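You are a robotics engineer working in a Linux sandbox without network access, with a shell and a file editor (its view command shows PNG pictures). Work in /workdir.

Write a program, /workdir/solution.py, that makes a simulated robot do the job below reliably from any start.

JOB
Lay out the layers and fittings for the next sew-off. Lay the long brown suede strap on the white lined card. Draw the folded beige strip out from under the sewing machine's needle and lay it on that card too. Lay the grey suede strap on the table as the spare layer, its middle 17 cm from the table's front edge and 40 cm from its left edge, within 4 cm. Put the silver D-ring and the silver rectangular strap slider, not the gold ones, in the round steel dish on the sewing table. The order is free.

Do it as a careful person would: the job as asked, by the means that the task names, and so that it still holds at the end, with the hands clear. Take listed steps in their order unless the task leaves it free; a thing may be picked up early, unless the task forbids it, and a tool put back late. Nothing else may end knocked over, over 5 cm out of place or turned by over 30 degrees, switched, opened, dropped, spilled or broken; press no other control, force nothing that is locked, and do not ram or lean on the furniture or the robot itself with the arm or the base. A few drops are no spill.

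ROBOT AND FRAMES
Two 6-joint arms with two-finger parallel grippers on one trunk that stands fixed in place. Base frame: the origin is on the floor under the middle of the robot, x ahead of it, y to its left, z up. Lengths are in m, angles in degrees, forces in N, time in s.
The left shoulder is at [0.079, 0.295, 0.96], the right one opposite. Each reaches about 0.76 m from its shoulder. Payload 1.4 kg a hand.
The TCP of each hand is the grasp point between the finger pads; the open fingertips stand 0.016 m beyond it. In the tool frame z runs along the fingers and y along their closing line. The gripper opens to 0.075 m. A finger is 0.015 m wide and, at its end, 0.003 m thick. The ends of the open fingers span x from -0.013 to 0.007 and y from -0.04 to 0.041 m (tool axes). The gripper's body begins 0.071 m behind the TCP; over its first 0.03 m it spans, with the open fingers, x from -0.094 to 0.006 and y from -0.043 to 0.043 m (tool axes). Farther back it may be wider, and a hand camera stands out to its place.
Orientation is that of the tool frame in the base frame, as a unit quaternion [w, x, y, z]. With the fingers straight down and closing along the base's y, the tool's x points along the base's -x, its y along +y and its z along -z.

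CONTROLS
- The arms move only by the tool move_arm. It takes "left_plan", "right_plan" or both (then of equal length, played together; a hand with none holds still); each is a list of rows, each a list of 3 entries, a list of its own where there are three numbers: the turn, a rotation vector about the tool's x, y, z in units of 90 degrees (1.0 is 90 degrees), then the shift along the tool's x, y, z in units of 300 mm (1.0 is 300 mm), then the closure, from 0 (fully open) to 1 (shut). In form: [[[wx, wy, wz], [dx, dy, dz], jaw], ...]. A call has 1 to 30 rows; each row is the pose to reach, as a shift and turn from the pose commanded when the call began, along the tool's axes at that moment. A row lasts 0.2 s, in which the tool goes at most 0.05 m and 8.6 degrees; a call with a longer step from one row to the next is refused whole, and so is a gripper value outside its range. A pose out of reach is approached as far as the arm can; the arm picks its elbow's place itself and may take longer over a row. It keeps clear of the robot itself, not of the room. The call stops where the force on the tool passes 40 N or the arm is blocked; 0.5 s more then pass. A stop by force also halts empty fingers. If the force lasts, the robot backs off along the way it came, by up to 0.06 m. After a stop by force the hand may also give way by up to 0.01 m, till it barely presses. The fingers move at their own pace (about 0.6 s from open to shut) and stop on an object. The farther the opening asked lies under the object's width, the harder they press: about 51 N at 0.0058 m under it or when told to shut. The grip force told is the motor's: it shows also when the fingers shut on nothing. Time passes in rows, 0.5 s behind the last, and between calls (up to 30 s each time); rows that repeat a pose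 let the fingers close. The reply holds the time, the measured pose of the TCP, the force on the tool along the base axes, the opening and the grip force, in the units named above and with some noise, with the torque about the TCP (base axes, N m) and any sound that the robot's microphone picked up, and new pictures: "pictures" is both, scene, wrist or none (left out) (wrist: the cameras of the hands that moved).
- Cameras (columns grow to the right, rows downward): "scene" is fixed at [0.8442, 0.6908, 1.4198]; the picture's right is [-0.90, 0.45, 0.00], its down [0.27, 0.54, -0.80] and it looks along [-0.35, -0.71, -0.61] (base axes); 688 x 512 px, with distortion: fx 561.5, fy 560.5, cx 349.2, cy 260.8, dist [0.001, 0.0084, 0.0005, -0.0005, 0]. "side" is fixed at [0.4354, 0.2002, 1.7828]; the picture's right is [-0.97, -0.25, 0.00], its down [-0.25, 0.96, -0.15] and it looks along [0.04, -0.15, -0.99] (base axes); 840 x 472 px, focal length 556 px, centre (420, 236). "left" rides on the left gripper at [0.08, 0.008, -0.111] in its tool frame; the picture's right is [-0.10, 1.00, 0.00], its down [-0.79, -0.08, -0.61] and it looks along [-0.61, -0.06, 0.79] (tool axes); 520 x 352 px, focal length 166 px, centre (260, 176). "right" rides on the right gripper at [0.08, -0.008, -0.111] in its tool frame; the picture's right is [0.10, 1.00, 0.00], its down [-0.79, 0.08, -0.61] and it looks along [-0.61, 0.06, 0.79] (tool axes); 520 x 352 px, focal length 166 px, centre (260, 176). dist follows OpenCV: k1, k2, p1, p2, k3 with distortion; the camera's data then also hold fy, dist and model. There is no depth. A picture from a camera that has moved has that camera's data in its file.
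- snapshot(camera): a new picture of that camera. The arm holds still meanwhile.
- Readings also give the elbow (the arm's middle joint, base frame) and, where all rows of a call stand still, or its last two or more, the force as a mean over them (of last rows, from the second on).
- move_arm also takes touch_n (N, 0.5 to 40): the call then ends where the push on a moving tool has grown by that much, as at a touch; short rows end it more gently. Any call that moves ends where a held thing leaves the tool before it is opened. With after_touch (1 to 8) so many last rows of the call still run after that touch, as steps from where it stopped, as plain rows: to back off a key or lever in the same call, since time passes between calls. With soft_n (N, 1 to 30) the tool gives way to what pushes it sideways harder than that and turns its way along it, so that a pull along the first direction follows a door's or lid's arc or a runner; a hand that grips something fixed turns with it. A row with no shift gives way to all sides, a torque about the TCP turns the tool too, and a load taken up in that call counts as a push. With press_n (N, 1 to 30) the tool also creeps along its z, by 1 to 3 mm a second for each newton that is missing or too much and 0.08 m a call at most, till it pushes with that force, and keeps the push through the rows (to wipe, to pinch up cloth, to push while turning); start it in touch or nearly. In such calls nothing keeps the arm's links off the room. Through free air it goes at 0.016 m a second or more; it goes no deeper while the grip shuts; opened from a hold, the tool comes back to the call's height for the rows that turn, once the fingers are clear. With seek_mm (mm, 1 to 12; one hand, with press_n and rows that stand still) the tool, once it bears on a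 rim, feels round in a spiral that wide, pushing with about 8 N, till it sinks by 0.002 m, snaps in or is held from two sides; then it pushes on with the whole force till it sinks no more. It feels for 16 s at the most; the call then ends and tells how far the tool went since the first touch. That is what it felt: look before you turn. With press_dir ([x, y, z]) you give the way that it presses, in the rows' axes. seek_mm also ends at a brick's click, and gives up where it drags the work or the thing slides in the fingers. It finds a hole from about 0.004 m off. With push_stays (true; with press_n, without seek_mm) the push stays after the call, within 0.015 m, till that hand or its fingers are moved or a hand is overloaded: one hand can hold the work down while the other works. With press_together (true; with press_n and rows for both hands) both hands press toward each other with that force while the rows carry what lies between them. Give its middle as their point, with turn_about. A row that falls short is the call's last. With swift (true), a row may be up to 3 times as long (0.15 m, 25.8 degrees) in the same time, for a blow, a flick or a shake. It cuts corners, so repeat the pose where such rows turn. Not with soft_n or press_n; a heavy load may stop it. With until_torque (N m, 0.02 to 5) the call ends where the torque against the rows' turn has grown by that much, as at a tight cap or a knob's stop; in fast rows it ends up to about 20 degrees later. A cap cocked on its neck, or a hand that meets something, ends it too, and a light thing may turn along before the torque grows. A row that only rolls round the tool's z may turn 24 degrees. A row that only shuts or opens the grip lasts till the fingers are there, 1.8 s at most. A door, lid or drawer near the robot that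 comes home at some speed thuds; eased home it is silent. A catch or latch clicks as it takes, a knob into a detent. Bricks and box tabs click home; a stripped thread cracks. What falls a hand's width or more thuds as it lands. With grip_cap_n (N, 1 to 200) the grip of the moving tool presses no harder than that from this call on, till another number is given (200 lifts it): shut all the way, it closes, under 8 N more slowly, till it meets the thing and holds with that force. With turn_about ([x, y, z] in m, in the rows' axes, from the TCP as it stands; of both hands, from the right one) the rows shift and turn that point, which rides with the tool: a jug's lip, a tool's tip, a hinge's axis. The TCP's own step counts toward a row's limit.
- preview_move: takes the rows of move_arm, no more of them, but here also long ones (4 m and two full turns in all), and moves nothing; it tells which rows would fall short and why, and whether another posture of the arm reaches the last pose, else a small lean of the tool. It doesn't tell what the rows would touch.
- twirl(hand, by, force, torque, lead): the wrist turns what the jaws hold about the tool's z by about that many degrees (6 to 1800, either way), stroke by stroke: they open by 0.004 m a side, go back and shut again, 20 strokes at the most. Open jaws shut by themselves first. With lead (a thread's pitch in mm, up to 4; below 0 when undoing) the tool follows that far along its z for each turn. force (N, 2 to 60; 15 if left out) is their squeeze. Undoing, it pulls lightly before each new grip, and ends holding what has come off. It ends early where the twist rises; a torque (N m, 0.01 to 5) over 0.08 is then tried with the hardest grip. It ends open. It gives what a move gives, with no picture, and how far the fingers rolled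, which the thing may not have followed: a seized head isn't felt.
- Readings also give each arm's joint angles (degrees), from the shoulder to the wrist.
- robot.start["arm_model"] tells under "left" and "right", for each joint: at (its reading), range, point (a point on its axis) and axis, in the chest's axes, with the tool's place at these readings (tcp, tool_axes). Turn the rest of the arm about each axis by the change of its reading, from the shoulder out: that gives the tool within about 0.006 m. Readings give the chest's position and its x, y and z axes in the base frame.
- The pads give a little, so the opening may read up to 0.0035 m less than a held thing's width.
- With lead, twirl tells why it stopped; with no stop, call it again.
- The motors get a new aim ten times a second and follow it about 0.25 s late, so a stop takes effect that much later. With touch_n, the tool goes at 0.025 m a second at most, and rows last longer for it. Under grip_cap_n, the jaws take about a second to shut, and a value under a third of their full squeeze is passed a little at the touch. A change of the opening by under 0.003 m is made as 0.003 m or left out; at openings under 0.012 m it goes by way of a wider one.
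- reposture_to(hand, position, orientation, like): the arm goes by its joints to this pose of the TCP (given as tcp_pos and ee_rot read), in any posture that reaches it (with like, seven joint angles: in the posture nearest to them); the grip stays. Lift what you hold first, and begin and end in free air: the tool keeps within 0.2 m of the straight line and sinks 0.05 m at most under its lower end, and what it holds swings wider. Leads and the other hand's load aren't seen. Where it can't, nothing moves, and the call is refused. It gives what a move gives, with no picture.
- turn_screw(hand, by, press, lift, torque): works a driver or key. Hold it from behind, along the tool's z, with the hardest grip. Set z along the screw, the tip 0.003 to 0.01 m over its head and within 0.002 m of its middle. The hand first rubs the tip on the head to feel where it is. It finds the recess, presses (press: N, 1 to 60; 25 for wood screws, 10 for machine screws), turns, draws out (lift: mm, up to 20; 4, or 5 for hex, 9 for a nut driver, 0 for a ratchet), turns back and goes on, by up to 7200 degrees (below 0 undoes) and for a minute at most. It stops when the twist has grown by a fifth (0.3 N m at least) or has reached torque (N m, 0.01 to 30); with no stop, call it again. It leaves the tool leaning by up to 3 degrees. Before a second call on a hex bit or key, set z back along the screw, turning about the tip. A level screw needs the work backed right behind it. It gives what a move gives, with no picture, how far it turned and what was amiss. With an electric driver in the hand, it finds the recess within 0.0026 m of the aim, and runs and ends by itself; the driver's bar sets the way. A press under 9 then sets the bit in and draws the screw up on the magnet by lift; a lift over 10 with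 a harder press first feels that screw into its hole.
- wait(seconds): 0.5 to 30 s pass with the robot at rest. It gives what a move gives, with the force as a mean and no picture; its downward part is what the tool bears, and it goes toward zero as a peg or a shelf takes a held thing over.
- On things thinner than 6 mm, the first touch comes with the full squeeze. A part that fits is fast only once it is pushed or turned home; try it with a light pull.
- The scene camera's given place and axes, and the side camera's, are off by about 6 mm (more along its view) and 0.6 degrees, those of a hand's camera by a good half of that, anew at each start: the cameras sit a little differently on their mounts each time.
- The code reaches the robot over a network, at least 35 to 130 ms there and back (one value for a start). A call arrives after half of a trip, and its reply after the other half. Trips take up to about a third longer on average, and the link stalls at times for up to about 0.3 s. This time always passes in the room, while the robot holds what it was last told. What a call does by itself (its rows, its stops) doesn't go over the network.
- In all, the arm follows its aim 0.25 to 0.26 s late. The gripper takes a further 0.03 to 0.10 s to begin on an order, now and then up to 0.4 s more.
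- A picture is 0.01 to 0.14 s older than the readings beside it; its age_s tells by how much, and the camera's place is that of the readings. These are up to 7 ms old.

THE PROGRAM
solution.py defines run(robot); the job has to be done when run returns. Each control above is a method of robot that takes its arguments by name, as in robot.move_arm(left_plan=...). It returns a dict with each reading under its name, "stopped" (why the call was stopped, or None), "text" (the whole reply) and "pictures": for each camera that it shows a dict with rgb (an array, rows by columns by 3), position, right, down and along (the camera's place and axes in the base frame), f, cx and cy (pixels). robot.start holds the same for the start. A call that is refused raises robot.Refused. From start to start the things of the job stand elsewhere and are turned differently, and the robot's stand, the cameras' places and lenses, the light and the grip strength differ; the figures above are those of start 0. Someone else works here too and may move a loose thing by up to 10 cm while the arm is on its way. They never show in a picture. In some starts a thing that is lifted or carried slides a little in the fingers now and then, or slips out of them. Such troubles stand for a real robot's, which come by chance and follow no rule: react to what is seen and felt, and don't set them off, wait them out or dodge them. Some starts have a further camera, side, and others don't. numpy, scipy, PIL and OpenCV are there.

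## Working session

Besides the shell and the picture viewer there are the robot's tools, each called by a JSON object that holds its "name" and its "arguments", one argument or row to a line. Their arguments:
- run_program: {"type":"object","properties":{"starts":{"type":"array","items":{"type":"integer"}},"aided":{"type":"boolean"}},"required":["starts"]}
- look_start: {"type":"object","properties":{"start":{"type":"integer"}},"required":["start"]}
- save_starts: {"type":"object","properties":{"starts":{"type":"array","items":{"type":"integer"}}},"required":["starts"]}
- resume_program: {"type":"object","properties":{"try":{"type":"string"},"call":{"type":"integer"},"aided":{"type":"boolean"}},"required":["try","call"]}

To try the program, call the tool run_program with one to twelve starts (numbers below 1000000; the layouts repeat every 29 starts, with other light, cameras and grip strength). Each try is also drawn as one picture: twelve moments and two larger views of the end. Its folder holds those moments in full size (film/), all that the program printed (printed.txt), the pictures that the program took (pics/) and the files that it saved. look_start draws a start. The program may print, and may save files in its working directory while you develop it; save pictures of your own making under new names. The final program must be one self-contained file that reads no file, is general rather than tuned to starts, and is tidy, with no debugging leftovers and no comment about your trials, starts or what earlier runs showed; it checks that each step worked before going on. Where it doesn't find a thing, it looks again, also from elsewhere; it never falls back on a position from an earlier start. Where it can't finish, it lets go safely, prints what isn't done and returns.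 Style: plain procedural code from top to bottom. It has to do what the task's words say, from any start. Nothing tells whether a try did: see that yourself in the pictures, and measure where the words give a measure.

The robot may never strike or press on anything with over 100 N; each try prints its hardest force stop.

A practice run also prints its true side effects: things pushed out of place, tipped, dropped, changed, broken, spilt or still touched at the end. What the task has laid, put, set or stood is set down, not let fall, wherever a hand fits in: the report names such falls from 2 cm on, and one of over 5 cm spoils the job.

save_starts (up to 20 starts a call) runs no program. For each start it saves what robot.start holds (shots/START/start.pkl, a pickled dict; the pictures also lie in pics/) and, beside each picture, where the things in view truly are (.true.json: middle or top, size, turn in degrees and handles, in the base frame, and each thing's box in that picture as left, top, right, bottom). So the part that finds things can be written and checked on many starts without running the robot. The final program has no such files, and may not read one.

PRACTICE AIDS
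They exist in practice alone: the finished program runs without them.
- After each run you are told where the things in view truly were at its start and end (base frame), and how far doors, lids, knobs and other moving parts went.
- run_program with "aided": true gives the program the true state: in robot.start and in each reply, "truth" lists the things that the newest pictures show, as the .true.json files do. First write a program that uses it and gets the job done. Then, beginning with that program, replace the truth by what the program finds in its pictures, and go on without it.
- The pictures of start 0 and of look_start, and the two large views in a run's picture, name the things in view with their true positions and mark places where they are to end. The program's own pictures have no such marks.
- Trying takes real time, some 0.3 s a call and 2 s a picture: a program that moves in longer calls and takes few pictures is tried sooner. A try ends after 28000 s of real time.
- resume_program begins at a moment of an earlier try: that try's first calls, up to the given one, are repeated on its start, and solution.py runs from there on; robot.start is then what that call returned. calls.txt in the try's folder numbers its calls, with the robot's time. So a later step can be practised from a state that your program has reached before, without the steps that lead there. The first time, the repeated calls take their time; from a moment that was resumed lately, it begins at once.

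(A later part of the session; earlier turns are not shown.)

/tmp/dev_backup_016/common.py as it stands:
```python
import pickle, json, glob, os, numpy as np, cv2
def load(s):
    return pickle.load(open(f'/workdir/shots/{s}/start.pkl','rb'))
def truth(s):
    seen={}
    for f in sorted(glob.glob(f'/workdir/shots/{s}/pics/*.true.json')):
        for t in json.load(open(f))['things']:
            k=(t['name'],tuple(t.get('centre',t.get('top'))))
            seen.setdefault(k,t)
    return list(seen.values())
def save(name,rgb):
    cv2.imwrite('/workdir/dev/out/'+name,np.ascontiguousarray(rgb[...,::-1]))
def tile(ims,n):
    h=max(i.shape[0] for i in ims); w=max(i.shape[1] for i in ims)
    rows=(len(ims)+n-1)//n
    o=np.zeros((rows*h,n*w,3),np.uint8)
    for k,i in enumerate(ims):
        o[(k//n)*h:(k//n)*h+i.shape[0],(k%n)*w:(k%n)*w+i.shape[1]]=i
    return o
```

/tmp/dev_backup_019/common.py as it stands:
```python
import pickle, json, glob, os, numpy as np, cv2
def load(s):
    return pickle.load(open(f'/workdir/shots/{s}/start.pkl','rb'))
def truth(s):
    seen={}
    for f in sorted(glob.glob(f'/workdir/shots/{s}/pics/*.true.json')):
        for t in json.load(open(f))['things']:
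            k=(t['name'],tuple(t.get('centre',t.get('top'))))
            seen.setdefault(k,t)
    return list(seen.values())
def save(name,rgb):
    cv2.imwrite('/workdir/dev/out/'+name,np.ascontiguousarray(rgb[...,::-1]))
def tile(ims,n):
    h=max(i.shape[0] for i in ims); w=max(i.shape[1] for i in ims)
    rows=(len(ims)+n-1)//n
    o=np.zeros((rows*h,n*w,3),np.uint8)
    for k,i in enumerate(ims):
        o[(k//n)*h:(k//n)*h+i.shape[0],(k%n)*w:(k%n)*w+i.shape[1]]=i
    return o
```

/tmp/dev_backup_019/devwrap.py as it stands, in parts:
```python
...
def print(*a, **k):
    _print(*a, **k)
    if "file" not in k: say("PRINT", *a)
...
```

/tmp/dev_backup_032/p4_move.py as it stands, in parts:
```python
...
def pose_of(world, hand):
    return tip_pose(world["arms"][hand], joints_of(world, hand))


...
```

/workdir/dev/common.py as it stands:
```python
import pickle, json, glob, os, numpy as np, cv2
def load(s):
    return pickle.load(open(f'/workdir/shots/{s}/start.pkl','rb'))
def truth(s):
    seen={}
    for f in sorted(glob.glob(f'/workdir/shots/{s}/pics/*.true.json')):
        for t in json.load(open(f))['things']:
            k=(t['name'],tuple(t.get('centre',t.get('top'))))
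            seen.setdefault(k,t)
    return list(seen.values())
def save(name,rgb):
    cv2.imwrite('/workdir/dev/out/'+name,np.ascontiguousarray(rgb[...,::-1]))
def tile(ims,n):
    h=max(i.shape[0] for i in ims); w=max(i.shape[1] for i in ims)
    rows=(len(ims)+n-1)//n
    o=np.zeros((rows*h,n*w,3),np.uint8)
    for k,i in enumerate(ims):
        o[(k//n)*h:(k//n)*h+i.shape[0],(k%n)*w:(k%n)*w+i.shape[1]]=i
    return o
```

{"name": "run_program", "arguments": {
  "starts": [223,228,232,233,234,235,236,237],
  "aided": true
}}

```text
start 223: the program ran to its end; ended at 358 s after 223 calls; force stops 0; side effects: none; picture: runs/033_start223/film.png
truly, at the start (base frame, m): suede strap middle [0.45, 0.21, 0.761], its own corners [[0.374, 0.227, 0.763], [0.377, 0.182, 0.761], [0.526, 0.193, 0.761], [0.523, 0.238, 0.763]], 100% lying open; job card middle [0.423, 0.059, 0.76], turned 35.0 degrees; folded suede strip middle [0.702, -0.05, 0.83], its own corners [[0.757, -0.031, 0.859], [0.757, -0.069, 0.859], [0.755, -0.069, 0.861], [0.755, -0.032, 0.861]], 45% lying open; suede strap middle [0.431, 0.399, 0.761], its own corners [[0.358, 0.427, 0.763], [0.354, 0.382, 0.761], [0.503, 0.37, 0.761], [0.507, 0.415, 0.763]], 100% lying open; sewing table front top [0.41, -0.15, 0.76], turned -90.0 degrees; D-ring middle [0.323, -0.094, 0.762], turned 63.0 degrees; fittings dish middle [0.436, -0.348, 0.781], turned 51.0 degrees; strap slider middle [0.532, -0.094, 0.762], turned -118.0 degrees; zigzag slider middle [0.651, -0.15, 1.001], slid to 0.0 (shut 0.0, open 0.036); thread tension dial middle [0.66, -0.088, 0.926], turned to -0.0 degrees (shut 0.0, open 240.0); stitch length dial middle [0.652, -0.272, 0.972], turned to 200.0 degrees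 (shut 0.0, open 250.0); reverse button middle [0.655, -0.272, 0.917], slid to -0.0 (shut 0.0, open 0.007); drop feed knob middle [0.643, -0.255, 0.832], turned to 0.0 degrees (shut 0.0, open 90.0); power switch middle [0.655, -0.282, 0.882], slid to 0.02 (shut 0.0, open 0.02); bobbin winder latch middle [0.679, -0.274, 1.051], slid to 0.0 (shut 0.0, open 0.008); foot pressure knob middle [0.708, -0.049, 1.054], turned to 90.0 degrees (shut 0.0, open 180.0)
truly, at the end (base frame, m): suede strap middle [0.437, 0.041, 0.767], its own corners [[0.363, 0.018, 0.762], [0.388, -0.019, 0.761], [0.511, 0.065, 0.767], [0.485, 0.102, 0.769]], 100% lying open; job card middle [0.429, 0.055, 0.76], turned 36.0 degrees; folded suede strip middle [0.418, 0.067, 0.772], its own corners [[0.448, 0.118, 0.798], [0.47, 0.088, 0.804], [0.469, 0.086, 0.805], [0.448, 0.116, 0.799]], 45% lying open; suede strap middle [0.441, 0.213, 0.764], its own corners [[0.364, 0.225, 0.762], [0.37, 0.181, 0.762], [0.518, 0.201, 0.764], [0.512, 0.245, 0.766]], 100% lying open; sewing table front top [0.41, -0.15, 0.76], turned -90.0 degrees; D-ring middle [0.433, -0.322, 0.776], turned 61.0 degrees; fittings dish middle [0.436, -0.348, 0.781], turned 51.0 degrees; strap slider middle [0.432, -0.365, 0.776], turned -120.0 degrees; stitch length dial middle [0.652, -0.272, 0.972], turned to 200.0 degrees (shut 0.0, open 250.0); reverse button middle [0.655, -0.272, 0.917], slid to -0.0 (shut 0.0, open 0.007); suede brush middle [0.6, -0.65, 0.776], turned -10.0 degrees; hand wheel middle [0.7, -0.343, 0.99], turned to -0.1 degrees (shut 0.0, open 360.0); speed pedal middle [0.658, -0.51, 0.793], turned to -0.0 degrees (shut 0.0, open 10.0); power switch middle [0.655, -0.282, 0.882], slid to 0.02 (shut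 0.0, open 0.02); bobbin winder latch middle [0.679, -0.274, 1.051], slid to 0.0 (shut 0.0, open 0.008); foot control middle [0.66, -0.51, 0.771], turned -90.0 degrees
truly, parts that move: zigzag slider slides from 0 (shut) to 36 (open) mm: 0 at the start, 0 to 0 on the way, 0 at the end; thread tension dial turns from 0 (shut) to 240 (open) degrees: -0 at the start, -0 to -0 on the way, 0 at the end; stitch length dial turns from 0 (shut) to 250 (open) degrees: 200 at the start, 200 to 200 on the way, 200 at the end; reverse button slides from 0 (shut) to 7 (open) mm: -0 at the start, -0 to -0 on the way, -0 at the end; drop feed knob turns from 0 (shut) to 90 (open) degrees: 0 at the start, 0 to 0 on the way, 0 at the end; power switch slides from 0 (shut) to 20 (open) mm: 20 at the start, 20 to 20 on the way, 20 at the end; bobbin winder latch slides from 0 (shut) to 8 (open) mm: 0 at the start, 0 to 0 on the way, 0 at the end; foot pressure knob turns from 0 (shut) to 180 (open) degrees: 90 at the start, 90 to 90 on the way, 90 at the end
All is laid out.

start 228: the program ran to its end; ended at 359 s after 215 calls; force stops 0; side effects: none; picture: runs/033_start228/film.png
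truly, at the start (base frame, m): suede strap middle [0.5, 0.26, 0.761], its own corners [[0.424, 0.277, 0.763], [0.427, 0.232, 0.761], [0.576, 0.243, 0.761], [0.573, 0.288, 0.763]], 100% lying open; job card middle [0.572, 0.083, 0.76], turned -22.0 degrees; folded suede strip middle [0.752, 0.0, 0.83], its own corners [[0.807, 0.019, 0.859], [0.807, -0.019, 0.859], [0.805, -0.019, 0.861], [0.805, 0.018, 0.861]], 45% lying open; suede strap middle [0.481, 0.449, 0.761], its own corners [[0.408, 0.477, 0.763], [0.404, 0.432, 0.761], [0.553, 0.42, 0.761], [0.557, 0.465, 0.763]], 100% lying open; sewing table front top [0.46, -0.1, 0.76], turned -90.0 degrees; D-ring middle [0.442, 0.111, 0.762], turned 90.0 degrees; fittings dish middle [0.472, -0.105, 0.781], turned 138.0 degrees; strap slider middle [0.403, 0.067, 0.762], turned -167.0 degrees; doubled suede offcut middle [0.673, 0.275, 0.762], its own corners [[0.729, 0.302, 0.761], [0.733, 0.258, 0.761], [0.724, 0.259, 0.762], [0.719, 0.303, 0.762]], 55% lying open; doubled suede offcut middle [0.689, 0.199, 0.762], its own corners [[0.735, 0.248, 0.761], [0.754, 0.211, 0.761], [0.749, 0.205, 0.762], [0.73, 0.243, 0.762]], 55% lying open; zigzag slider middle [0.701, -0.1, 1.001], slid to 0.0 (shut 0.0, open 0.036); doubled suede offcut middle [0.678, 0.345, 0.762], its own corners [[0.74, 0.382, 0.761], [0.75, 0.343, 0.761], [0.739, 0.337, 0.762], [0.731, 0.376, 0.762]], 56% lying open; thread tension dial middle [0.71, -0.038, 0.926], turned to -0.0 degrees (shut 0.0, open 240.0)
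truly, at the end (base frame, m): suede strap middle [0.568, 0.072, 0.764], its own corners [[0.507, 0.122, 0.762], [0.49, 0.08, 0.761], [0.629, 0.024, 0.763], [0.645, 0.065, 0.766]], 100% lying open; job card middle [0.572, 0.083, 0.76], turned -22.0 degrees; folded suede strip middle [0.582, 0.097, 0.772], its own corners [[0.641, 0.097, 0.798], [0.627, 0.063, 0.804], [0.627, 0.065, 0.804], [0.64, 0.099, 0.798]], 46% lying open; suede strap middle [0.493, 0.264, 0.767], its own corners [[0.419, 0.287, 0.761], [0.419, 0.242, 0.761], [0.567, 0.24, 0.771], [0.568, 0.285, 0.77]], 98% lying open; sewing table front top [0.46, -0.1, 0.76], turned -90.0 degrees; D-ring middle [0.477, -0.087, 0.776], turned 89.0 degrees; fittings dish middle [0.472, -0.105, 0.781], turned 138.0 degrees; strap slider middle [0.475, -0.13, 0.776], turned -160.0 degrees; suede brush middle [0.65, -0.6, 0.776], turned -10.0 degrees
truly, parts that move: zigzag slider slides from 0 (shut) to 36 (open) mm: 0 at the start, 0 to 0 on the way, 0 at the end; thread tension dial turns from 0 (shut) to 240 (open) degrees: -0 at the start, -0 to -0 on the way, 0 at the end; slide plate slides from 0 (shut) to 50 (open) mm: 0 at the start, 0 to 0 on the way, 0 at the end; leather clip jaw turns from 0 (shut) to 28 (open) degrees: -0 at the start, -0 to -0 on the way, -0 at the end; presser foot thumb screw turns from 0 (shut) to 90 (open) degrees: 0 at the start, 0 to 0 on the way, 0 at the end; needle bar slides from -24 (shut) to 10 (open) mm: -0 at the start, -0 to -0 on the way, -0 at the end; presser foot slides from 0 (shut) to 12 (open) mm: 11.4 at the start, 11.4 to 11.7 on the way, 11.7 at the end; thread take-up lever turns from -25 (shut) to 60 (open) degrees: 0 at the start, 0 to 0 on the way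, 0 at the end
All is laid out.

start 232: the program ran to its end; ended at 374 s after 214 calls; force stops 0; side effects: none; picture: runs/033_start232/film.png
truly, at the start (base frame, m): suede strap middle [0.5, 0.21, 0.761], its own corners [[0.424, 0.227, 0.763], [0.427, 0.182, 0.761], [0.576, 0.193, 0.761], [0.573, 0.238, 0.763]], 100% lying open; job card middle [0.551, 0.086, 0.76], turned -1.0 degrees; folded suede strip middle [0.752, -0.05, 0.83], its own corners [[0.807, -0.031, 0.859], [0.807, -0.069, 0.859], [0.805, -0.069, 0.861], [0.805, -0.032, 0.861]], 45% lying open; suede strap middle [0.481, 0.399, 0.761], its own corners [[0.408, 0.427, 0.763], [0.404, 0.382, 0.761], [0.553, 0.37, 0.761], [0.557, 0.415, 0.763]], 100% lying open; sewing table front top [0.46, -0.15, 0.76], turned -90.0 degrees; D-ring middle [0.381, -0.021, 0.762], turned 131.0 degrees; fittings dish middle [0.466, -0.144, 0.781], turned 1.0 degrees; strap slider middle [0.467, 0.015, 0.762], turned 148.0 degrees; zigzag slider middle [0.701, -0.15, 1.001], slid to 0.0 (shut 0.0, open 0.036)
truly, at the end (base frame, m): suede strap middle [0.553, 0.072, 0.767], its own corners [[0.478, 0.092, 0.761], [0.479, 0.048, 0.761], [0.628, 0.052, 0.766], [0.626, 0.097, 0.77]], 98% lying open; job card middle [0.551, 0.086, 0.76], turned -2.0 degrees; folded suede strip middle [0.555, 0.102, 0.774], its own corners [[0.607, 0.129, 0.798], [0.608, 0.093, 0.808], [0.607, 0.093, 0.81], [0.606, 0.129, 0.8]], 43% lying open; suede strap middle [0.499, 0.212, 0.764], its own corners [[0.425, 0.235, 0.763], [0.424, 0.19, 0.763], [0.573, 0.189, 0.765], [0.574, 0.234, 0.765]], 100% lying open; sewing table front top [0.46, -0.15, 0.76], turned -90.0 degrees; D-ring middle [0.469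, -0.125, 0.776], turned 130.0 degrees; fittings dish middle [0.466, -0.144, 0.781], turned 1.0 degrees; strap slider middle [0.468, -0.171, 0.776], turned 151.0 degrees; stitch length dial middle [0.702, -0.272, 0.972], turned to 200.0 degrees (shut 0.0, open 250.0)
truly, parts that move: zigzag slider slides from 0 (shut) to 36 (open) mm: 0 at the start, 0 to 0 on the way, 0 at the end; stitch length dial turns from 0 (shut) to 250 (open) degrees: 200 at the start, 200 to 200 on the way, 200 at the end; leather clip jaw turns from 0 (shut) to 28 (open) degrees: -0 at the start, -0 to -0 on the way, -0 at the end; slide plate slides from 0 (shut) to 50 (open) mm: 0 at the start, 0 to 0 on the way, 0 at the end; thread tension dial turns from 0 (shut) to 240 (open) degrees: -0 at the start, -0 to -0 on the way, 0 at the end; presser foot slides from 0 (shut) to 12 (open) mm: 11.4 at the start, 11.4 to 11.7 on the way, 11.7 at the end; thread take-up lever turns from -25 (shut) to 60 (open) degrees: 0 at the start, 0 to 0 on the way, 0 at the end; foot pressure knob turns from 0 (shut) to 180 (open) degrees: 90 at the start, 90 to 90 on the way, 90 at the end
All is laid out.

start 233: the program ran to its end; ended at 350 s after 219 calls; force stops 0; side effects: none; picture: runs/033_start233/film.png
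truly, at the start (base frame, m): suede strap middle [0.5, 0.21, 0.761], its own corners [[0.424, 0.227, 0.763], [0.427, 0.182, 0.761], [0.576, 0.193, 0.761], [0.573, 0.238, 0.763]], 100% lying open; job card middle [0.461, 0.071, 0.76], turned -52.0 degrees; folded suede strip middle [0.752, -0.05, 0.83], its own corners [[0.807, -0.031, 0.859], [0.807, -0.069, 0.859], [0.805, -0.069, 0.861], [0.805, -0.032, 0.861]], 45% lying open; suede strap middle [0.481, 0.399, 0.761], its own corners [[0.408, 0.427, 0.763], [0.404, 0.382, 0.761], [0.553, 0.37, 0.761], [0.557, 0.415, 0.763]], 100% lying open; sewing table front top [0.46, -0.15, 0.76], turned -90.0 degrees; D-ring middle [0.507, -0.076, 0.762], turned -89.0 degrees; fittings dish middle [0.531, -0.426, 0.781], turned -161.0 degrees; strap slider middle [0.556, -0.268, 0.762], turned -37.0 degrees; zigzag slider middle [0.701, -0.15, 1.001], slid to 0.0 (shut 0.0, open 0.036); stitch length dial middle [0.702, -0.272, 0.972], turned to 200.0 degrees (shut 0.0, open 250.0); thread tension dial middle [0.71, -0.088, 0.926], turned to -0.0 degrees (shut 0.0, open 240.0); reverse button middle [0.705, -0.272, 0.917], slid to -0.0 (shut 0.0, open 0.007); drop feed knob middle [0.693, -0.255, 0.832], turned to 0.0 degrees (shut 0.0, open 90.0); power switch middle [0.705, -0.282, 0.882], slid to 0.02 (shut 0.0, open 0.02); bobbin winder latch middle [0.729, -0.274, 1.051], slid to 0.0 (shut 0.0, open 0.008)
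truly, at the end (base frame, m): suede strap middle [0.447, 0.054, 0.767], its own corners [[0.405, 0.12, 0.763], [0.376, 0.085, 0.761], [0.49, -0.01, 0.766], [0.518, 0.025, 0.768]], 100% lying open; job card middle [0.462, 0.071, 0.76], turned -52.0 degrees; folded suede strip middle [0.477, 0.077, 0.773], its own corners [[0.529, 0.052, 0.8], [0.5, 0.029, 0.808], [0.501, 0.031, 0.808], [0.529, 0.054, 0.8]], 44% lying open; suede strap middle [0.492, 0.213, 0.767], its own corners [[0.418, 0.234, 0.761], [0.419, 0.189, 0.761], [0.567, 0.191, 0.771], [0.566, 0.235, 0.77]], 100% lying open; sewing table front top [0.46, -0.15, 0.76], turned -90.0 degrees; D-ring middle [0.531, -0.396, 0.776], turned -99.0 degrees; fittings dish middle [0.531, -0.426, 0.781], turned -161.0 degrees; strap slider middle [0.534, -0.443, 0.776], turned -39.0 degrees; stitch length dial middle [0.702, -0.272, 0.972], turned to 200.0 degrees (shut 0.0, open 250.0)
truly, parts that move: zigzag slider slides from 0 (shut) to 36 (open) mm: 0 at the start, 0 to 0 on the way, 0 at the end; stitch length dial turns from 0 (shut) to 250 (open) degrees: 200 at the start, 200 to 200 on the way, 200 at the end; thread tension dial turns from 0 (shut) to 240 (open) degrees: -0 at the start, -0 to -0 on the way, 0 at the end; reverse button slides from 0 (shut) to 7 (open) mm: -0 at the start, -0 to -0 on the way, -0 at the end; drop feed knob turns from 0 (shut) to 90 (open) degrees: 0 at the start, 0 to 0 on the way, 0 at the end; power switch slides from 0 (shut) to 20 (open) mm: 20 at the start, 20 to 20 on the way, 20 at the end; bobbin winder latch slides from 0 (shut) to 8 (open) mm: 0 at the start, 0 to 0 on the way, 0 at the end; leather clip jaw turns from 0 (shut) to 28 (open) degrees: -0 at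 the start, -0 to -0 on the way, -0 at the end
All is laid out.

start 234: the program ran to its end; ended at 414 s after 251 calls; force stops 0; side effects: none; picture: runs/033_start234/film.png
truly, at the start (base frame, m): suede strap middle [0.55, 0.21, 0.761], its own corners [[0.474, 0.227, 0.763], [0.477, 0.182, 0.761], [0.626, 0.193, 0.761], [0.623, 0.238, 0.763]], 100% lying open; job card middle [0.621, 0.034, 0.76], turned -164.0 degrees; folded suede strip middle [0.802, -0.05, 0.83], its own corners [[0.857, -0.031, 0.859], [0.857, -0.069, 0.859], [0.855, -0.069, 0.861], [0.855, -0.032, 0.861]], 45% lying open; suede strap middle [0.531, 0.399, 0.761], its own corners [[0.458, 0.427, 0.763], [0.454, 0.382, 0.761], [0.603, 0.37, 0.761], [0.607, 0.415, 0.763]], 100% lying open; sewing table front top [0.51, -0.15, 0.76], turned -90.0 degrees; D-ring middle [0.41, -0.103, 0.762], turned -141.0 degrees; fittings dish middle [0.506, -0.243, 0.781], turned -89.0 degrees; strap slider middle [0.486, 0.089, 0.762], turned 118.0 degrees
truly, at the end (base frame, m): suede strap middle [0.622, 0.025, 0.764], its own corners [[0.545, 0.035, 0.762], [0.552, -0.01, 0.761], [0.7, 0.016, 0.764], [0.692, 0.06, 0.768]], 100% lying open; job card middle [0.625, 0.037, 0.76], turned -165.0 degrees; folded suede strip middle [0.616, 0.051, 0.772], its own corners [[0.663, 0.086, 0.797], [0.672, 0.051, 0.803], [0.671, 0.051, 0.804], [0.662, 0.086, 0.798]], 44% lying open; suede strap middle [0.548, 0.214, 0.764], its own corners [[0.473, 0.237, 0.765], [0.473, 0.192, 0.764], [0.622, 0.19, 0.765], [0.623, 0.235, 0.764]], 100% lying open; sewing table front top [0.51, -0.15, 0.76], turned -90.0 degrees; D-ring middle [0.505, -0.222, 0.776], turned -130.0 degrees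; fittings dish middle [0.506, -0.243, 0.781], turned -89.0 degrees; strap slider middle [0.499, -0.268, 0.776], turned 130.0 degrees
truly, parts that move: leather clip jaw turns from 0 (shut) to 28 (open) degrees: -0 at the start, -0 to -0 on the way, -0 at the end; slide plate slides from 0 (shut) to 50 (open) mm: 0 at the start, 0 to 0 on the way, 0 at the end; thread tension dial turns from 0 (shut) to 240 (open) degrees: -0 at the start, -0 to -0 on the way, 0 at the end; needle bar slides from -24 (shut) to 10 (open) mm: -0 at the start, -0 to -0 on the way, -0 at the end; presser foot slides from 0 (shut) to 12 (open) mm: 11.4 at the start, 11.4 to 11.7 on the way, 11.7 at the end; thread take-up lever turns from -25 (shut) to 60 (open) degrees: 0 at the start, 0 to 0.1 on the way, 0.1 at the end; zigzag slider slides from 0 (shut) to 36 (open) mm: 0 at the start, 0 to 0 on the way, 0 at the end; stitch length dial turns from 0 (shut) to 250 (open) degrees: 200 at the start, 200 to 200 on the way, 200 at the end
Mishap: the fingers missed the D-ring.
All is laid out.

start 235: the program ran to its end; ended at 381 s after 224 calls; force stops 0; side effects: none; picture: runs/033_start235/film.png
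truly, at the start (base frame, m): suede strap middle [0.45, 0.21, 0.761], its own corners [[0.374, 0.227, 0.763], [0.377, 0.182, 0.761], [0.526, 0.193, 0.761], [0.523, 0.238, 0.763]], 100% lying open; job card middle [0.425, -0.006, 0.76], turned -53.0 degrees; folded suede strip middle [0.702, -0.05, 0.83], its own corners [[0.757, -0.031, 0.859], [0.757, -0.069, 0.859], [0.755, -0.069, 0.861], [0.755, -0.032, 0.861]], 45% lying open; suede strap middle [0.431, 0.399, 0.761], its own corners [[0.358, 0.427, 0.763], [0.354, 0.382, 0.761], [0.503, 0.37, 0.761], [0.507, 0.415, 0.763]], 100% lying open; sewing table front top [0.41, -0.15, 0.76], turned -90.0 degrees; D-ring middle [0.344, -0.162, 0.762], turned -164.0 degrees; fittings dish middle [0.488, -0.346, 0.781], turned 83.0 degrees; strap slider middle [0.429, -0.225, 0.762], turned -70.0 degrees; zigzag slider middle [0.651, -0.15, 1.001], slid to 0.0 (shut 0.0, open 0.036); stitch length dial middle [0.652, -0.272, 0.972], turned to 200.0 degrees (shut 0.0, open 250.0); thread tension dial middle [0.66, -0.088, 0.926], turned to -0.0 degrees (shut 0.0, open 240.0); reverse button middle [0.655, -0.272, 0.917], slid to -0.0 (shut 0.0, open 0.007); drop feed knob middle [0.643, -0.255, 0.832], turned to 0.0 degrees (shut 0.0, open 90.0); power switch middle [0.655, -0.282, 0.882], slid to 0.02 (shut 0.0, open 0.02); bobbin winder latch middle [0.679, -0.274, 1.051], slid to 0.0 (shut 0.0, open 0.008); sewing machine middle [0.705, -0.154, 0.925], turned -90.0 degrees
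truly, at the end (base frame, m): suede strap middle [0.414, -0.013, 0.767], its own corners [[0.393, 0.062, 0.762], [0.355, 0.038, 0.761], [0.435, -0.087, 0.767], [0.473, -0.063, 0.769]], 99% lying open; job card middle [0.427, -0.003, 0.76], turned -52.0 degrees; folded suede strip middle [0.441, 0.008, 0.772], its own corners [[0.397, 0.045, 0.802], [0.428, 0.067, 0.796], [0.429, 0.066, 0.796], [0.399, 0.045, 0.802]], 45% lying open; suede strap middle [0.441, 0.216, 0.766], its own corners [[0.366, 0.233, 0.761], [0.369, 0.188, 0.761], [0.517, 0.199, 0.768], [0.514, 0.244, 0.769]], 98% lying open; sewing table front top [0.41, -0.15, 0.76], turned -90.0 degrees; D-ring middle [0.488, -0.321, 0.776], turned -158.0 degrees; fittings dish middle [0.488, -0.346, 0.781], turned 83.0 degrees; strap slider middle [0.49, -0.364, 0.776], turned -70.0 degrees; stitch length dial middle [0.652, -0.272, 0.972], turned to 200.0 degrees (shut 0.0, open 250.0); reverse button middle [0.655, -0.272, 0.917], slid to -0.0 (shut 0.0, open 0.007); suede brush middle [0.6, -0.65, 0.776], turned -10.0 degrees; speed pedal middle [0.658, -0.51, 0.793], turned to -0.0 degrees (shut 0.0, open 10.0); hand wheel middle [0.7, -0.343, 0.99], turned to -0.1 degrees (shut 0.0, open 360.0); power switch middle [0.655, -0.282, 0.882], slid to 0.02 (shut 0.0, open 0.02); bobbin winder latch middle [0.679, -0.274, 1.051], slid to 0.0 (shut 0.0, open 0.008); foot control middle [0.66, -0.51, 0.771], turned -90.0 degrees
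truly, parts that move: zigzag slider slides from 0 (shut) to 36 (open) mm: 0 at the start, 0 to 0 on the way, 0 at the end; stitch length dial turns from 0 (shut) to 250 (open) degrees: 200 at the start, 200 to 200 on the way, 200 at the end; thread tension dial turns from 0 (shut) to 240 (open) degrees: -0 at the start, -0 to -0 on the way, 0 at the end; reverse button slides from 0 (shut) to 7 (open) mm: -0 at the start, -0 to -0 on the way, -0 at the end; drop feed knob turns from 0 (shut) to 90 (open) degrees: 0 at the start, 0 to 0 on the way, 0 at the end; power switch slides from 0 (shut) to 20 (open) mm: 20 at the start, 20 to 20 on the way, 20 at the end; bobbin winder latch slides from 0 (shut) to 8 (open) mm: 0 at the start, 0 to 0 on the way, 0 at the end; hand wheel turns from 0 (shut) to 360 (open) degrees: -0 at the start, -0.1 to -0 on the way, -0.1 at the end
All is laid out.

start 236: the program ran to its end; ended at 859 s after 451 calls; force stops 0; side effects: dee on the floor; dee was dropped, not set down; D-ring was let fall 75 cm into its place; picture: runs/033_start236/film.png
truly, at the start (base frame, m): suede strap middle [0.55, 0.26, 0.761], its own corners [[0.474, 0.277, 0.763], [0.477, 0.232, 0.761], [0.626, 0.243, 0.761], [0.623, 0.288, 0.763]], 100% lying open; job card middle [0.605, 0.054, 0.76], turned 111.0 degrees; folded suede strip middle [0.802, 0.0, 0.83], its own corners [[0.857, 0.019, 0.859], [0.857, -0.019, 0.859], [0.855, -0.019, 0.861], [0.855, 0.018, 0.861]], 45% lying open; suede strap middle [0.531, 0.449, 0.761], its own corners [[0.458, 0.477, 0.763], [0.454, 0.432, 0.761], [0.603, 0.42, 0.761], [0.607, 0.465, 0.763]], 100% lying open; sewing table front top [0.51, -0.1, 0.76], turned -90.0 degrees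; D-ring middle [0.395, -0.188, 0.762], turned -82.0 degrees; fittings dish middle [0.582, -0.149, 0.781], turned -3.0 degrees; strap slider middle [0.51, -0.043, 0.762], turned 164.0 degrees
truly, at the end (base frame, m): suede strap middle [0.594, 0.056, 0.768], its own corners [[0.589, 0.133, 0.763], [0.547, 0.118, 0.761], [0.601, -0.021, 0.765], [0.642, -0.004, 0.77]], 100% lying open; job card middle [0.607, 0.053, 0.76], turned 110.0 degrees; folded suede strip middle [0.701, 0.014, 0.779], its own corners [[0.727, 0.068, 0.76], [0.727, 0.068, 0.798], [0.707, 0.076, 0.798], [0.707, 0.075, 0.76]], 8% lying open; suede strap middle [0.544, 0.266, 0.767], its own corners [[0.471, 0.29, 0.761], [0.47, 0.245, 0.761], [0.618, 0.242, 0.77], [0.619, 0.286, 0.77]], 99% lying open; sewing table front top [0.51, -0.1, 0.76], turned -90.0 degrees; D-ring middle [0.251, -0.143, 0.002], turned 83.0 degrees; fittings dish middle [0.582, -0.149, 0.781], turned -2.0 degrees; strap slider middle [0.58, -0.169, 0.776], turned 160.0 degrees
truly, parts that move: slide plate slides from 0 (shut) to 50 (open) mm: 0 at the start, 0 to 0 on the way, 0 at the end; leather clip jaw turns from 0 (shut) to 28 (open) degrees: -0 at the start, -0 to -0 on the way, -0 at the end; thread tension dial turns from 0 (shut) to 240 (open) degrees: -0 at the start, -0 to -0 on the way, 0 at the end; needle bar slides from -24 (shut) to 10 (open) mm: -0 at the start, -0 to -0 on the way, -0 at the end; presser foot thumb screw turns from 0 (shut) to 90 (open) degrees: 0 at the start, 0 to 0 on the way, 0 at the end; presser foot slides from 0 (shut) to 12 (open) mm: 11.4 at the start, 11.4 to 11.7 on the way, 11.7 at the end; zigzag slider slides from 0 (shut) to 36 (open) mm: 0 at the start, 0 to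 0 on the way, 0 at the end; thread take-up lever turns from -25 (shut) to 60 (open) degrees: 0 at the start, 0 to 0.1 on the way, 0.1 at the end
Mishap: the fingers missed the D-ring.
Mishap: the left hand was stopped (stopped in row 1 (left hand): the held thing left the tool; the commanded pose is now the measured one).
Mishap: no hand can get at the beige strip.
Mishap: the D-ring can't be found.
Mishap: the D-ring can't be found.
Mishap: the D-ring can't be found.
Mishap: the D-ring can't be found.
Mishap: the D-ring can't be found.
Mishap: the D-ring can't be found.
Mishap: no hand can get at the beige strip.
Not done: D-ring.

start 237: the program ran to its end; ended at 1050 s after 597 calls; force stops 1, the hardest at 42 N; side effects: dee on the floor; dish was pushed out of place; picture: runs/033_start237/film.png
truly, at the start (base frame, m): suede strap middle [0.5, 0.16, 0.761], its own corners [[0.424, 0.177, 0.763], [0.427, 0.132, 0.761], [0.576, 0.143, 0.761], [0.573, 0.188, 0.763]], 100% lying open; job card middle [0.423, -0.004, 0.76], turned -26.0 degrees; folded suede strip middle [0.752, -0.1, 0.83], its own corners [[0.807, -0.081, 0.859], [0.807, -0.119, 0.859], [0.805, -0.119, 0.861], [0.805, -0.082, 0.861]], 45% lying open; suede strap middle [0.481, 0.349, 0.761], its own corners [[0.408, 0.377, 0.763], [0.404, 0.332, 0.761], [0.553, 0.32, 0.761], [0.557, 0.365, 0.763]], 100% lying open; sewing table front top [0.46, -0.2, 0.76], turned -90.0 degrees; D-ring middle [0.363, -0.288, 0.762], turned 147.0 degrees; fittings dish middle [0.49, -0.307, 0.781], turned -156.0 degrees; strap slider middle [0.466, -0.13, 0.762], turned 25.0 degrees; zigzag slider middle [0.701, -0.2, 1.001], slid to 0.0 (shut 0.0, open 0.036); doubled suede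 offcut middle [0.673, 0.175, 0.762], its own corners [[0.729, 0.202, 0.761], [0.733, 0.158, 0.761], [0.724, 0.159, 0.762], [0.719, 0.203, 0.762]], 55% lying open; doubled suede offcut middle [0.689, 0.099, 0.762], its own corners [[0.735, 0.148, 0.761], [0.754, 0.111, 0.761], [0.749, 0.105, 0.762], [0.73, 0.143, 0.762]], 55% lying open; thread tension dial middle [0.71, -0.138, 0.926], turned to -0.0 degrees (shut 0.0, open 240.0); stitch length dial middle [0.702, -0.322, 0.972], turned to 200.0 degrees (shut 0.0, open 250.0)
truly, at the end (base frame, m): suede strap middle [0.417, -0.019, 0.768], its own corners [[0.363, 0.037, 0.762], [0.342, -0.003, 0.761], [0.472, -0.073, 0.767], [0.493, -0.034, 0.77]], 100% lying open; job card middle [0.423, -0.004, 0.76], turned -26.0 degrees; folded suede strip middle [0.632, -0.088, 0.769], its own corners [[0.62, -0.031, 0.797], [0.657, -0.036, 0.797], [0.655, -0.036, 0.8], [0.618, -0.033, 0.8]], 46% lying open; suede strap middle [0.495, 0.167, 0.767], its own corners [[0.421, 0.19, 0.762], [0.421, 0.145, 0.761], [0.569, 0.143, 0.77], [0.57, 0.188, 0.77]], 98% lying open; sewing table front top [0.46, -0.2, 0.76], turned -90.0 degrees; D-ring middle [0.265, -0.168, 0.002], turned -68.0 degrees; fittings dish middle [0.341, -0.284, 0.781], turned -171.0 degrees; strap slider middle [0.339, -0.307, 0.776], turned 31.0 degrees; stitch length dial middle [0.702, -0.322, 0.972], turned to 200.0 degrees (shut 0.0, open 250.0); reverse button middle [0.705, -0.322, 0.917], slid to -0.0 (shut 0.0, open 0.007); power switch middle [0.705, -0.332, 0.882], slid to 0.02 (shut 0.0, open 0.02)
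truly, parts that move: zigzag slider slides from 0 (shut) to 36 (open) mm: 0 at the start, 0 to 0 on the way, 0 at the end; thread tension dial turns from 0 (shut) to 240 (open) degrees: -0 at the start, -0 to -0 on the way, 0 at the end; stitch length dial turns from 0 (shut) to 250 (open) degrees: 200 at the start, 200 to 200 on the way, 200 at the end; reverse button slides from 0 (shut) to 7 (open) mm: -0 at the start, -0 to -0 on the way, -0 at the end; leather clip jaw turns from 0 (shut) to 28 (open) degrees: -0 at the start, -0 to -0 on the way, -0 at the end; slide plate slides from 0 (shut) to 50 (open) mm: 0 at the start, 0 to 0 on the way, 0 at the end; thread take-up lever turns from -25 (shut) to 60 (open) degrees: 0 at the start, 0 to 0 on the way, 0 at the end; needle bar slides from -24 (shut) to 10 (open) mm: -0 at the start, -0 to -0 on the way, -0 at the end
Mishap: the fingers missed the D-ring.
Mishap: the right hand was stopped (stopped in row 2 (right hand): the force on the tool passed its limit at 42 N (the readings are from after the stop); the commanded pose is now the measured one).
Mishap: the fingers missed the beige strip.
Mishap: the fingers missed the beige strip.
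Mishap: no hand can get at the beige strip.
Mishap: no hand can get at the beige strip.
Mishap: no hand can get at the beige strip.
Mishap: no hand can get at the beige strip.
Mishap: the D-ring can't be found.
Mishap: the D-ring can't be found.
Mishap: the D-ring can't be found.
Mishap: the D-ring can't be found.
Mishap: the D-ring can't be found.
Not done: D-ring, beige strip.
```

```bash
cd /workdir/dev; python3 score.py 033; for s in 234 236 237; do echo == $s; grep -v '  find' ../runs/033_start$s/say.txt | cut -c1-260 | head -24; done; python3 jumps.py 033
```

```text
033_start223 gre: strip 166,-249 brown -1,-16 card 0/0° | end: strip -2,16 brown -2,-16 card 7/0°
033_start228 gre: strip 199,-14 brown 0,-12 card 1/0° | end: strip 4,17 brown 0,-12 card 0/0°
033_start232 gre: strip 203,-132 brown 1,-14 card 0/0° | end: strip 3,16 brown 2,-14 card 0/0°
033_start233 gre: strip 275,155 brown 0,-16 card 0/0° | end: strip 5,16 brown 4,-22 card 1/0°
033_start234 gre: strip -150,131 brown 6,10 card 1/0° | end: strip 5,-16 brown 6,11 card 5/0°
033_start235 gre: strip 202,195 brown 0,-15 card 0/0° | end: strip 0,18 brown 0,-16 card 3/0°
033_start236 gre: strip -116,-165 brown 6,12 card 2/0° | end: strip -69,-75 brown 7,11 card 2/0°
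033_start237 gre: strip 338,58 brown 1,-16 card 0/0° | end: strip 225,16 brown 1,-16 card 0/0°
== 234
36 miss 0.45
36 strip end [ 0.7407 -0.0469  0.003 ] 0.8505879928803041 [ 0.364 -0.664]
36 {'card': array([0.621, 0.035, 0.282]), 'brown strap': array([0.55 , 0.211, 0.076]), 'grey strap': array([ 0.53 ,  0.399, -0.072]), 'D-ring': array([ 0.412, -0.108,  3.851]), 'strap slider': array([0.486, 0.087, 2.045]), 'dish': array([ 0.505, -0.246, -0.076
36 ===== D-ring
36 pinch D-ring right cost 0.0 tilt 5 offset 0.000
39 pinch D-ring right cost 0.0 tilt 5 offset 0.000
46 touch [-0.0012 -0.0008  0.0018] 1 0.004
47 gap 0.0 45.9 [-0.0003 -0.0005  0.0024]
47 PRINT Mishap: the fingers missed the D-ring.
60 ===== D-ring
60 pinch D-ring right cost 0.0 tilt 5 offset 0.000
63 pinch D-ring right cost 0.0 tilt 5 offset 0.000
73 touch [-0.     -0.0006  0.0018] 2 0.016
74 gap 0.03 59.6 [-0.0003 -0.0012  0.0018]
76 lay cost 0.0 tilt 5 heading 320
91 touch [-0.0005 -0.0009  0.0014] 2 0.014
92 release 0.03 [ 0.0002 -0.0003  0.0034]
98   in dish D-ring (array([ 0.504, -0.224,  3.982]), 0.8)
98 ===== strap slider
98 pinch strap slider right cost 0.3 tilt 25 offset -0.000
101 pinch strap slider right cost 0.2 tilt 25 offset -0.000
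109 touch [0.0009 0.0005 0.0058] 2 0.015
110 gap 0.0348 60.2 [-0.0004  0.0039  0.0045]
112 lay cost 0.0 tilt 25 heading 40
== 236
36 miss 0.43
36 strip end [0.7434 0.0122 0.0048] 0.8921437982350154 [ 0.366 -0.668]
36 {'card': array([0.607, 0.065, 1.933]), 'brown strap': array([0.55 , 0.273, 0.078]), 'grey strap': array([ 0.53 ,  0.463, -0.088]), 'D-ring': array([ 0.396, -0.181,  4.822]), 'strap slider': array([ 0.512, -0.031,  2.885]), 'dish': array([ 0.584, -0.141,  0.
36 ===== D-ring
36 pinch D-ring right cost 0.2 tilt 20 offset 0.000
40 pinch D-ring right cost 0.1 tilt 20 offset 0.000
48 touch [ 0.0001 -0.0003  0.0056] 2 0.013
49 gap 0.0 46.2 [0.0089 0.0019 0.006 ]
49 PRINT Mishap: the fingers missed the D-ring.
65   in dish D-ring (array([ 0.541, -0.155,  4.874]), 0.43)
65 ===== strap slider
65 pinch strap slider right cost 0.1 tilt 14 offset -0.000
69 pinch strap slider right cost 0.1 tilt 14 offset -0.000
76 touch [0.003  0.0011 0.0039] 2 0.007
77 gap 0.0296 59.8 [ 0.0019 -0.0008  0.0043]
79 lay cost 0.0 tilt 14 heading 340
95 touch [0.0013 0.0002 0.0017] 2 0.019
96 release 0.0296 [0.001  0.0002 0.0046]
102   in dish strap slider (array([ 0.585, -0.162,  2.806]), 0.62)
102 ===== brown strap
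102 pinch brown strap left cost 1.1 tilt 40 offset 0.000
106 pinch brown strap left cost 1.0 tilt 40 offset 0.000
114 touch [0.0021 0.0007 0.0052] 2 0.012
115 gap 0.0027 59.8 [0.0053 0.0006 0.0053]
== 237
36 miss 0.45
36 strip end [ 0.6851 -0.0978 -0.0027] 0.8199038857024461 [ 0.362 -0.668]
36 {'card': array([ 0.418, -0.001,  2.679]), 'brown strap': array([0.496, 0.164, 0.072]), 'grey strap': array([ 0.477,  0.355, -0.089]), 'D-ring': array([ 0.361, -0.286,  2.589]), 'strap slider': array([ 0.46 , -0.127,  0.442]), 'dish': array([ 0.428, -0.23 , 
36 ===== D-ring
36 pinch D-ring right cost 0.6 tilt 0 offset -0.000
39 pinch D-ring right cost 0.9 tilt 0 offset -0.000
50 touch [-0.002  -0.0008  0.0054] 2 0.011
51 gap 0.0064 54.9 [0.0163 0.0081 0.0214]
51 PRINT Mishap: the fingers missed the D-ring.
58   in dish D-ring (array([ 0.454, -0.245,  1.254]), 0.4)
61   in dish D-ring (array([ 0.453, -0.215,  1.935]), 0.39)
64   in dish D-ring (array([ 0.458, -0.231,  1.568]), 0.38)
64 ===== D-ring
64 pinch D-ring right cost 0.2 tilt 0 offset -0.000
67 pinch D-ring right cost 0.1 tilt 0 offset -0.000
79 touch [-0.0023 -0.0019  0.0051] 2 0.03
80 STOP stopped in row 2 (right hand): the force on the tool passed its limit at 42 N (the readings are from after the stop); the commanded pose is now the measured one
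80 SHORT []
80 PRINT Mishap: the right hand was stopped (stopped in row 2 (right hand): the force on the tool passed its limit at 42 N (the readings are from after the stop); the commanded pose is now the measured one).
87   in dish D-ring (array([ 0.432, -0.175,  2.537]), 0.44)
87 ===== strap slider
87 pinch strap slider right cost 0.7 tilt -5 offset 0.000
92 pinch strap slider right cost 0.5 tilt -5 offset 0.000
102 touch [0.0007 0.0008 0.0015] 1 0.01
033_start237 dish 93mm calls 20-23 t 42-47 during survey; dish 102mm calls 104-108 t 186-193 during strap slider
```

```bash
cd /workdir/dev; cat > trf.py <<'E'
# trf.py RUN lo hi NAME.. : truth and tip per call
from t_see import *
run=glob.glob('/workdir/runs/'+sys.argv[1]+'*')[0]; L=pickle.load(open(run+'/log.pkl','rb')); W=None; h='left'
np.set_printoptions(suppress=True,linewidth=200)
for i,(n,k,r,snap) in enumerate(L):
    if snap: W=snap
    if n=='move_arm': h='left' if 'left_plan' in k else 'right'
    if int(sys.argv[2])<=i<=int(sys.argv[3]) and 'left_tcp_pos' in r:
        W['reading']=r; tip,tool=pose_of(W,h); f=lambda p:((np.array(p)-[0,0,0.76])*1000).round().astype(int)
        print(i,n[:4],h[0],'t%.0f'%r['time_s'],'tip',f(tip),'y',tool[:,1].round(2),'gap',r[h+'_finger_gap'],'F',np.round(r[h+'_force']).astype(int),*[(t['name'][:6],*f(t['centre']).tolist(),t.get('yaw')) for t in r.get('truth') or [] if any(a in t['name'] for a in sys.argv[4:])], r.get('sound') or '')
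E
python3 trf.py 033_start234 38 52 D-ring;  python3 trf.py 033_start236 38 54 D-ring; python3 trf.py 033_start237 37 53 D-ring dish
```

```text
39 move r t106 tip [ 413 -101   46] y [0.76 0.65 0.01] gap 0.075 F [-2 -2  2] ('D-ring', 410, -103, 2, -141.0) 
40 move r t107 tip [ 414 -102   46] y [0.76 0.65 0.01] gap 0.0531 F [0 0 3] ('D-ring', 410, -103, 2, -141.0) 
41 move r t109 tip [ 414 -101   20] y [0.76 0.65 0.01] gap 0.0531 F [0 1 1] ('D-ring', 438, -33, 2, -135.0) 
42 move r t110 tip [ 410 -104   13] y [0.76 0.65 0.  ] gap 0.0531 F [-6 -3  1] ('D-ring', 438, -33, 2, -135.0) 
43 move r t110 tip [ 408 -104    6] y [ 0.76  0.65 -0.01] gap 0.0531 F [0 0 0] ('D-ring', 438, -33, 2, -135.0) 
44 move r t111 tip [ 410 -104    3] y [ 0.76  0.65 -0.01] gap 0.0528 F [ 2 -1  2] ('D-ring', 438, -33, 2, -135.0) 
45 move r t112 tip [ 410 -104    2] y [ 0.76  0.65 -0.01] gap 0.0528 F [-2 -2  4] ('D-ring', 438, -33, 2, -135.0) 
46 move r t113 tip [ 411 -103    2] y [ 0.75  0.66 -0.  ] gap 0.0 F [-2 -1  6] ('D-ring', 438, -33, 2, -135.0) 
47 wait r t115 tip [ 411 -103    2] y [ 0.75  0.66 -0.  ] gap 0.0 F [-3 -2  5] ('D-ring', 438, -33, 2, -135.0) 
48 move r t116 tip [419 -97   3] y [0.76 0.65 0.04] gap 0.03 F [ 0 -2  4] ('D-ring', 438, -33, 2, -135.0) 
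49 move r t119 tip [411 -97  55] y [0.76 0.65 0.01] gap 0.03 F [ 0  0 -3] ('D-ring', 438, -33, 2, -135.0) 
50 move r t122 tip [ 427 -104   86] y [ 0.  1. -0.] gap 0.03 F [-3 -1  0] ('D-ring', 438, -33, 2, -135.0) 
51 move r t123 tip [ 428 -103   87] y [-0.  1. -0.] gap 0.075 F [-2 -2  1] ('D-ring', 438, -33, 2, -135.0) 
52 wait r t125 tip [ 428 -103   86] y [-0.  1. -0.] gap 0.075 F [-2  0  0] ('D-ring', 438, -33, 2, -135.0) 
40 move r t108 tip [ 401 -180   40] y [-0.04  1.    0.01] gap 0.075 F [-5 -2  1] ('D-ring', 395, -188, 2, -82.0) 
41 move r t109 tip [ 401 -180   40] y [-0.03  1.    0.  ] gap 0.053 F [-3 -2  1] ('D-ring', 395, -188, 2, -82.0) 
42 move r t110 tip [ 407 -178   19] y [-0.03  1.    0.01] gap 0.053 F [0 0 2] ('D-ring', 395, -188, 2, -82.0) 
43 move r t111 tip [ 404 -178   13] y [-0.03  1.    0.  ] gap 0.053 F [2 0 2] ('D-ring', 395, -188, 2, -82.0) 
44 move r t112 tip [ 403 -179    8] y [-0.03  1.    0.  ] gap 0.053 F [1 0 2] ('D-ring', 395, -188, 2, -82.0) 
45 move r t113 tip [ 404 -178    6] y [-0.03  1.   -0.  ] gap 0.0529 F [-2 -2  6] ('D-ring', 395, -188, 2, -82.0) 
46 move r t113 tip [ 404 -179    6] y [-0.03  1.   -0.  ] gap 0.0529 F [-4 -2 11] ('D-ring', 395, -188, 2, -82.0) 
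47 move r t114 tip [ 404 -179    6] y [-0.03  1.   -0.  ] gap 0.0528 F [-5 -3 14] ('D-ring', 395, -188, 2, -82.0) 
48 move r t116 tip [ 413 -177    6] y [-0.03  1.    0.  ] gap 0.0 F [-3 -1 10] ('D-ring', 251, -143, -758, 83.0) 
49 wait r t118 tip [ 413 -177    5] y [-0.03  1.    0.  ] gap 0.0 F [-4 -2 11] ('D-ring', 251, -143, -758, 83.0) 
50 move r t119 tip [ 414 -167    7] y [-0.04  1.    0.03] gap 0.0298 F [-4  1 11] ('D-ring', 251, -143, -758, 83.0) 
51 move r t121 tip [ 393 -171   58] y [-0.04  1.    0.03] gap 0.03 F [3 1 0] ('D-ring', 251, -143, -758, 83.0) 
52 move r t123 tip [ 419 -178   84] y [-0.01  1.   -0.  ] gap 0.03 F [-6 -1 -1] ('D-ring', 251, -143, -758, 83.0) 
53 move r t126 tip [ 419 -177   85] y [-0.01  1.   -0.  ] gap 0.075 F [ 0 -1  0] ('D-ring', 251, -143, -758, 83.0) 
54 wait r t127 tip [ 419 -177   85] y [-0.01  1.   -0.  ] gap 0.075 F [0 0 0] ('D-ring', 251, -143, -758, 83.0) 
37 wait r t101 tip [ 369 -288   56] y [0.55 0.83 0.01] gap 0.075 F [ 0 -1  1] ('D-ring', 363, -288, 2, 147.0) ('fittin', 433, -233, 21, -157.0) 
39 move r t103 tip [ 361 -286   44] y [0.53 0.85 0.01] gap 0.075 F [ 0 -1  2] ('D-ring', 363, -288, 2, 147.0) ('fittin', 433, -233, 21, -157.0) 
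40 move r t104 tip [ 361 -286   43] y [0.53 0.85 0.01] gap 0.047 F [-1  0  2] ('D-ring', 363, -288, 2, 147.0) ('fittin', 433, -233, 21, -157.0) 
41 move r t105 tip [ 366 -285   19] y [0.52 0.85 0.02] gap 0.047 F [0 0 2] ('D-ring', 363, -288, 2, 147.0) ('fittin', 433, -233, 21, -157.0) 
42 move r t106 tip [ 366 -285   16] y [0.53 0.85 0.02] gap 0.047 F [1 0 3] ('D-ring', 363, -288, 2, 147.0) ('fittin', 433, -233, 21, -157.0) 
43 move r t107 tip [ 365 -285   14] y [0.53 0.85 0.02] gap 0.0472 F [ 1 -1  5] ('D-ring', 363, -288, 2, 147.0) ('fittin', 433, -233, 21, -157.0) 
44 move r t108 tip [ 365 -284   14] y [0.53 0.85 0.02] gap 0.0472 F [ 4 -1  3] ('D-ring', 363, -288, 2, 147.0) ('fittin', 433, -233, 21, -157.0) 
45 move r t109 tip [ 364 -285   14] y [0.53 0.85 0.02] gap 0.0472 F [4 0 5] ('D-ring', 363, -288, 2, 147.0) ('fittin', 433, -234, 22, -159.0) 
46 move r t109 tip [ 363 -286   13] y [0.53 0.85 0.01] gap 0.0472 F [2 0 9] ('D-ring', 363, -288, 2, 147.0) ('fittin', 432, -236, 25, -159.0) 
47 move r t110 tip [ 355 -286    6] y [ 0.52  0.85 -0.01] gap 0.0472 F [ 3 -1  7] ('D-ring', 361, -289, 2, 144.0) ('fittin', 419, -242, 39, -161.0) 
48 move r t111 tip [ 355 -287    6] y [ 0.53  0.85 -0.01] gap 0.047 F [ 2  0 11] ('D-ring', 361, -289, 2, 144.0) ('fittin', 419, -243, 39, -161.0) 
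49 move r t112 tip [ 356 -287    5] y [ 0.52  0.85 -0.01] gap 0.047 F [ 1 -1 13] ('D-ring', 361, -289, 2, 144.0) ('fittin', 419, -243, 39, -161.0) 
50 move r t113 tip [ 374 -278   21] y [0.52 0.85 0.08] gap 0.0064 F [ 0 -2 22] ('D-ring', 361, -290, 2, 143.0) ('fittin', 415, -219, 21, -134.0) 
51 wait r t115 tip [ 374 -278   21] y [0.52 0.85 0.08] gap 0.0063 F [ 0  0 23] ('D-ring', 361, -290, 2, 143.0) ('fittin', 415, -219, 21, -134.0) 
52 move r t116 tip [ 359 -286    4] y [0.52 0.85 0.01] gap 0.0302 F [ 3 -1 12] ('D-ring', 360, -290, 2, 144.0) ('fittin', 407, -235, 38, -141.0) 
53 move r t119 tip [ 356 -285   60] y [0.52 0.85 0.01] gap 0.0302 F [-3  1 -2] ('D-ring', 360, -290, 2, 144.0) ('fittin', 416, -231, 21, -150.0) 
```

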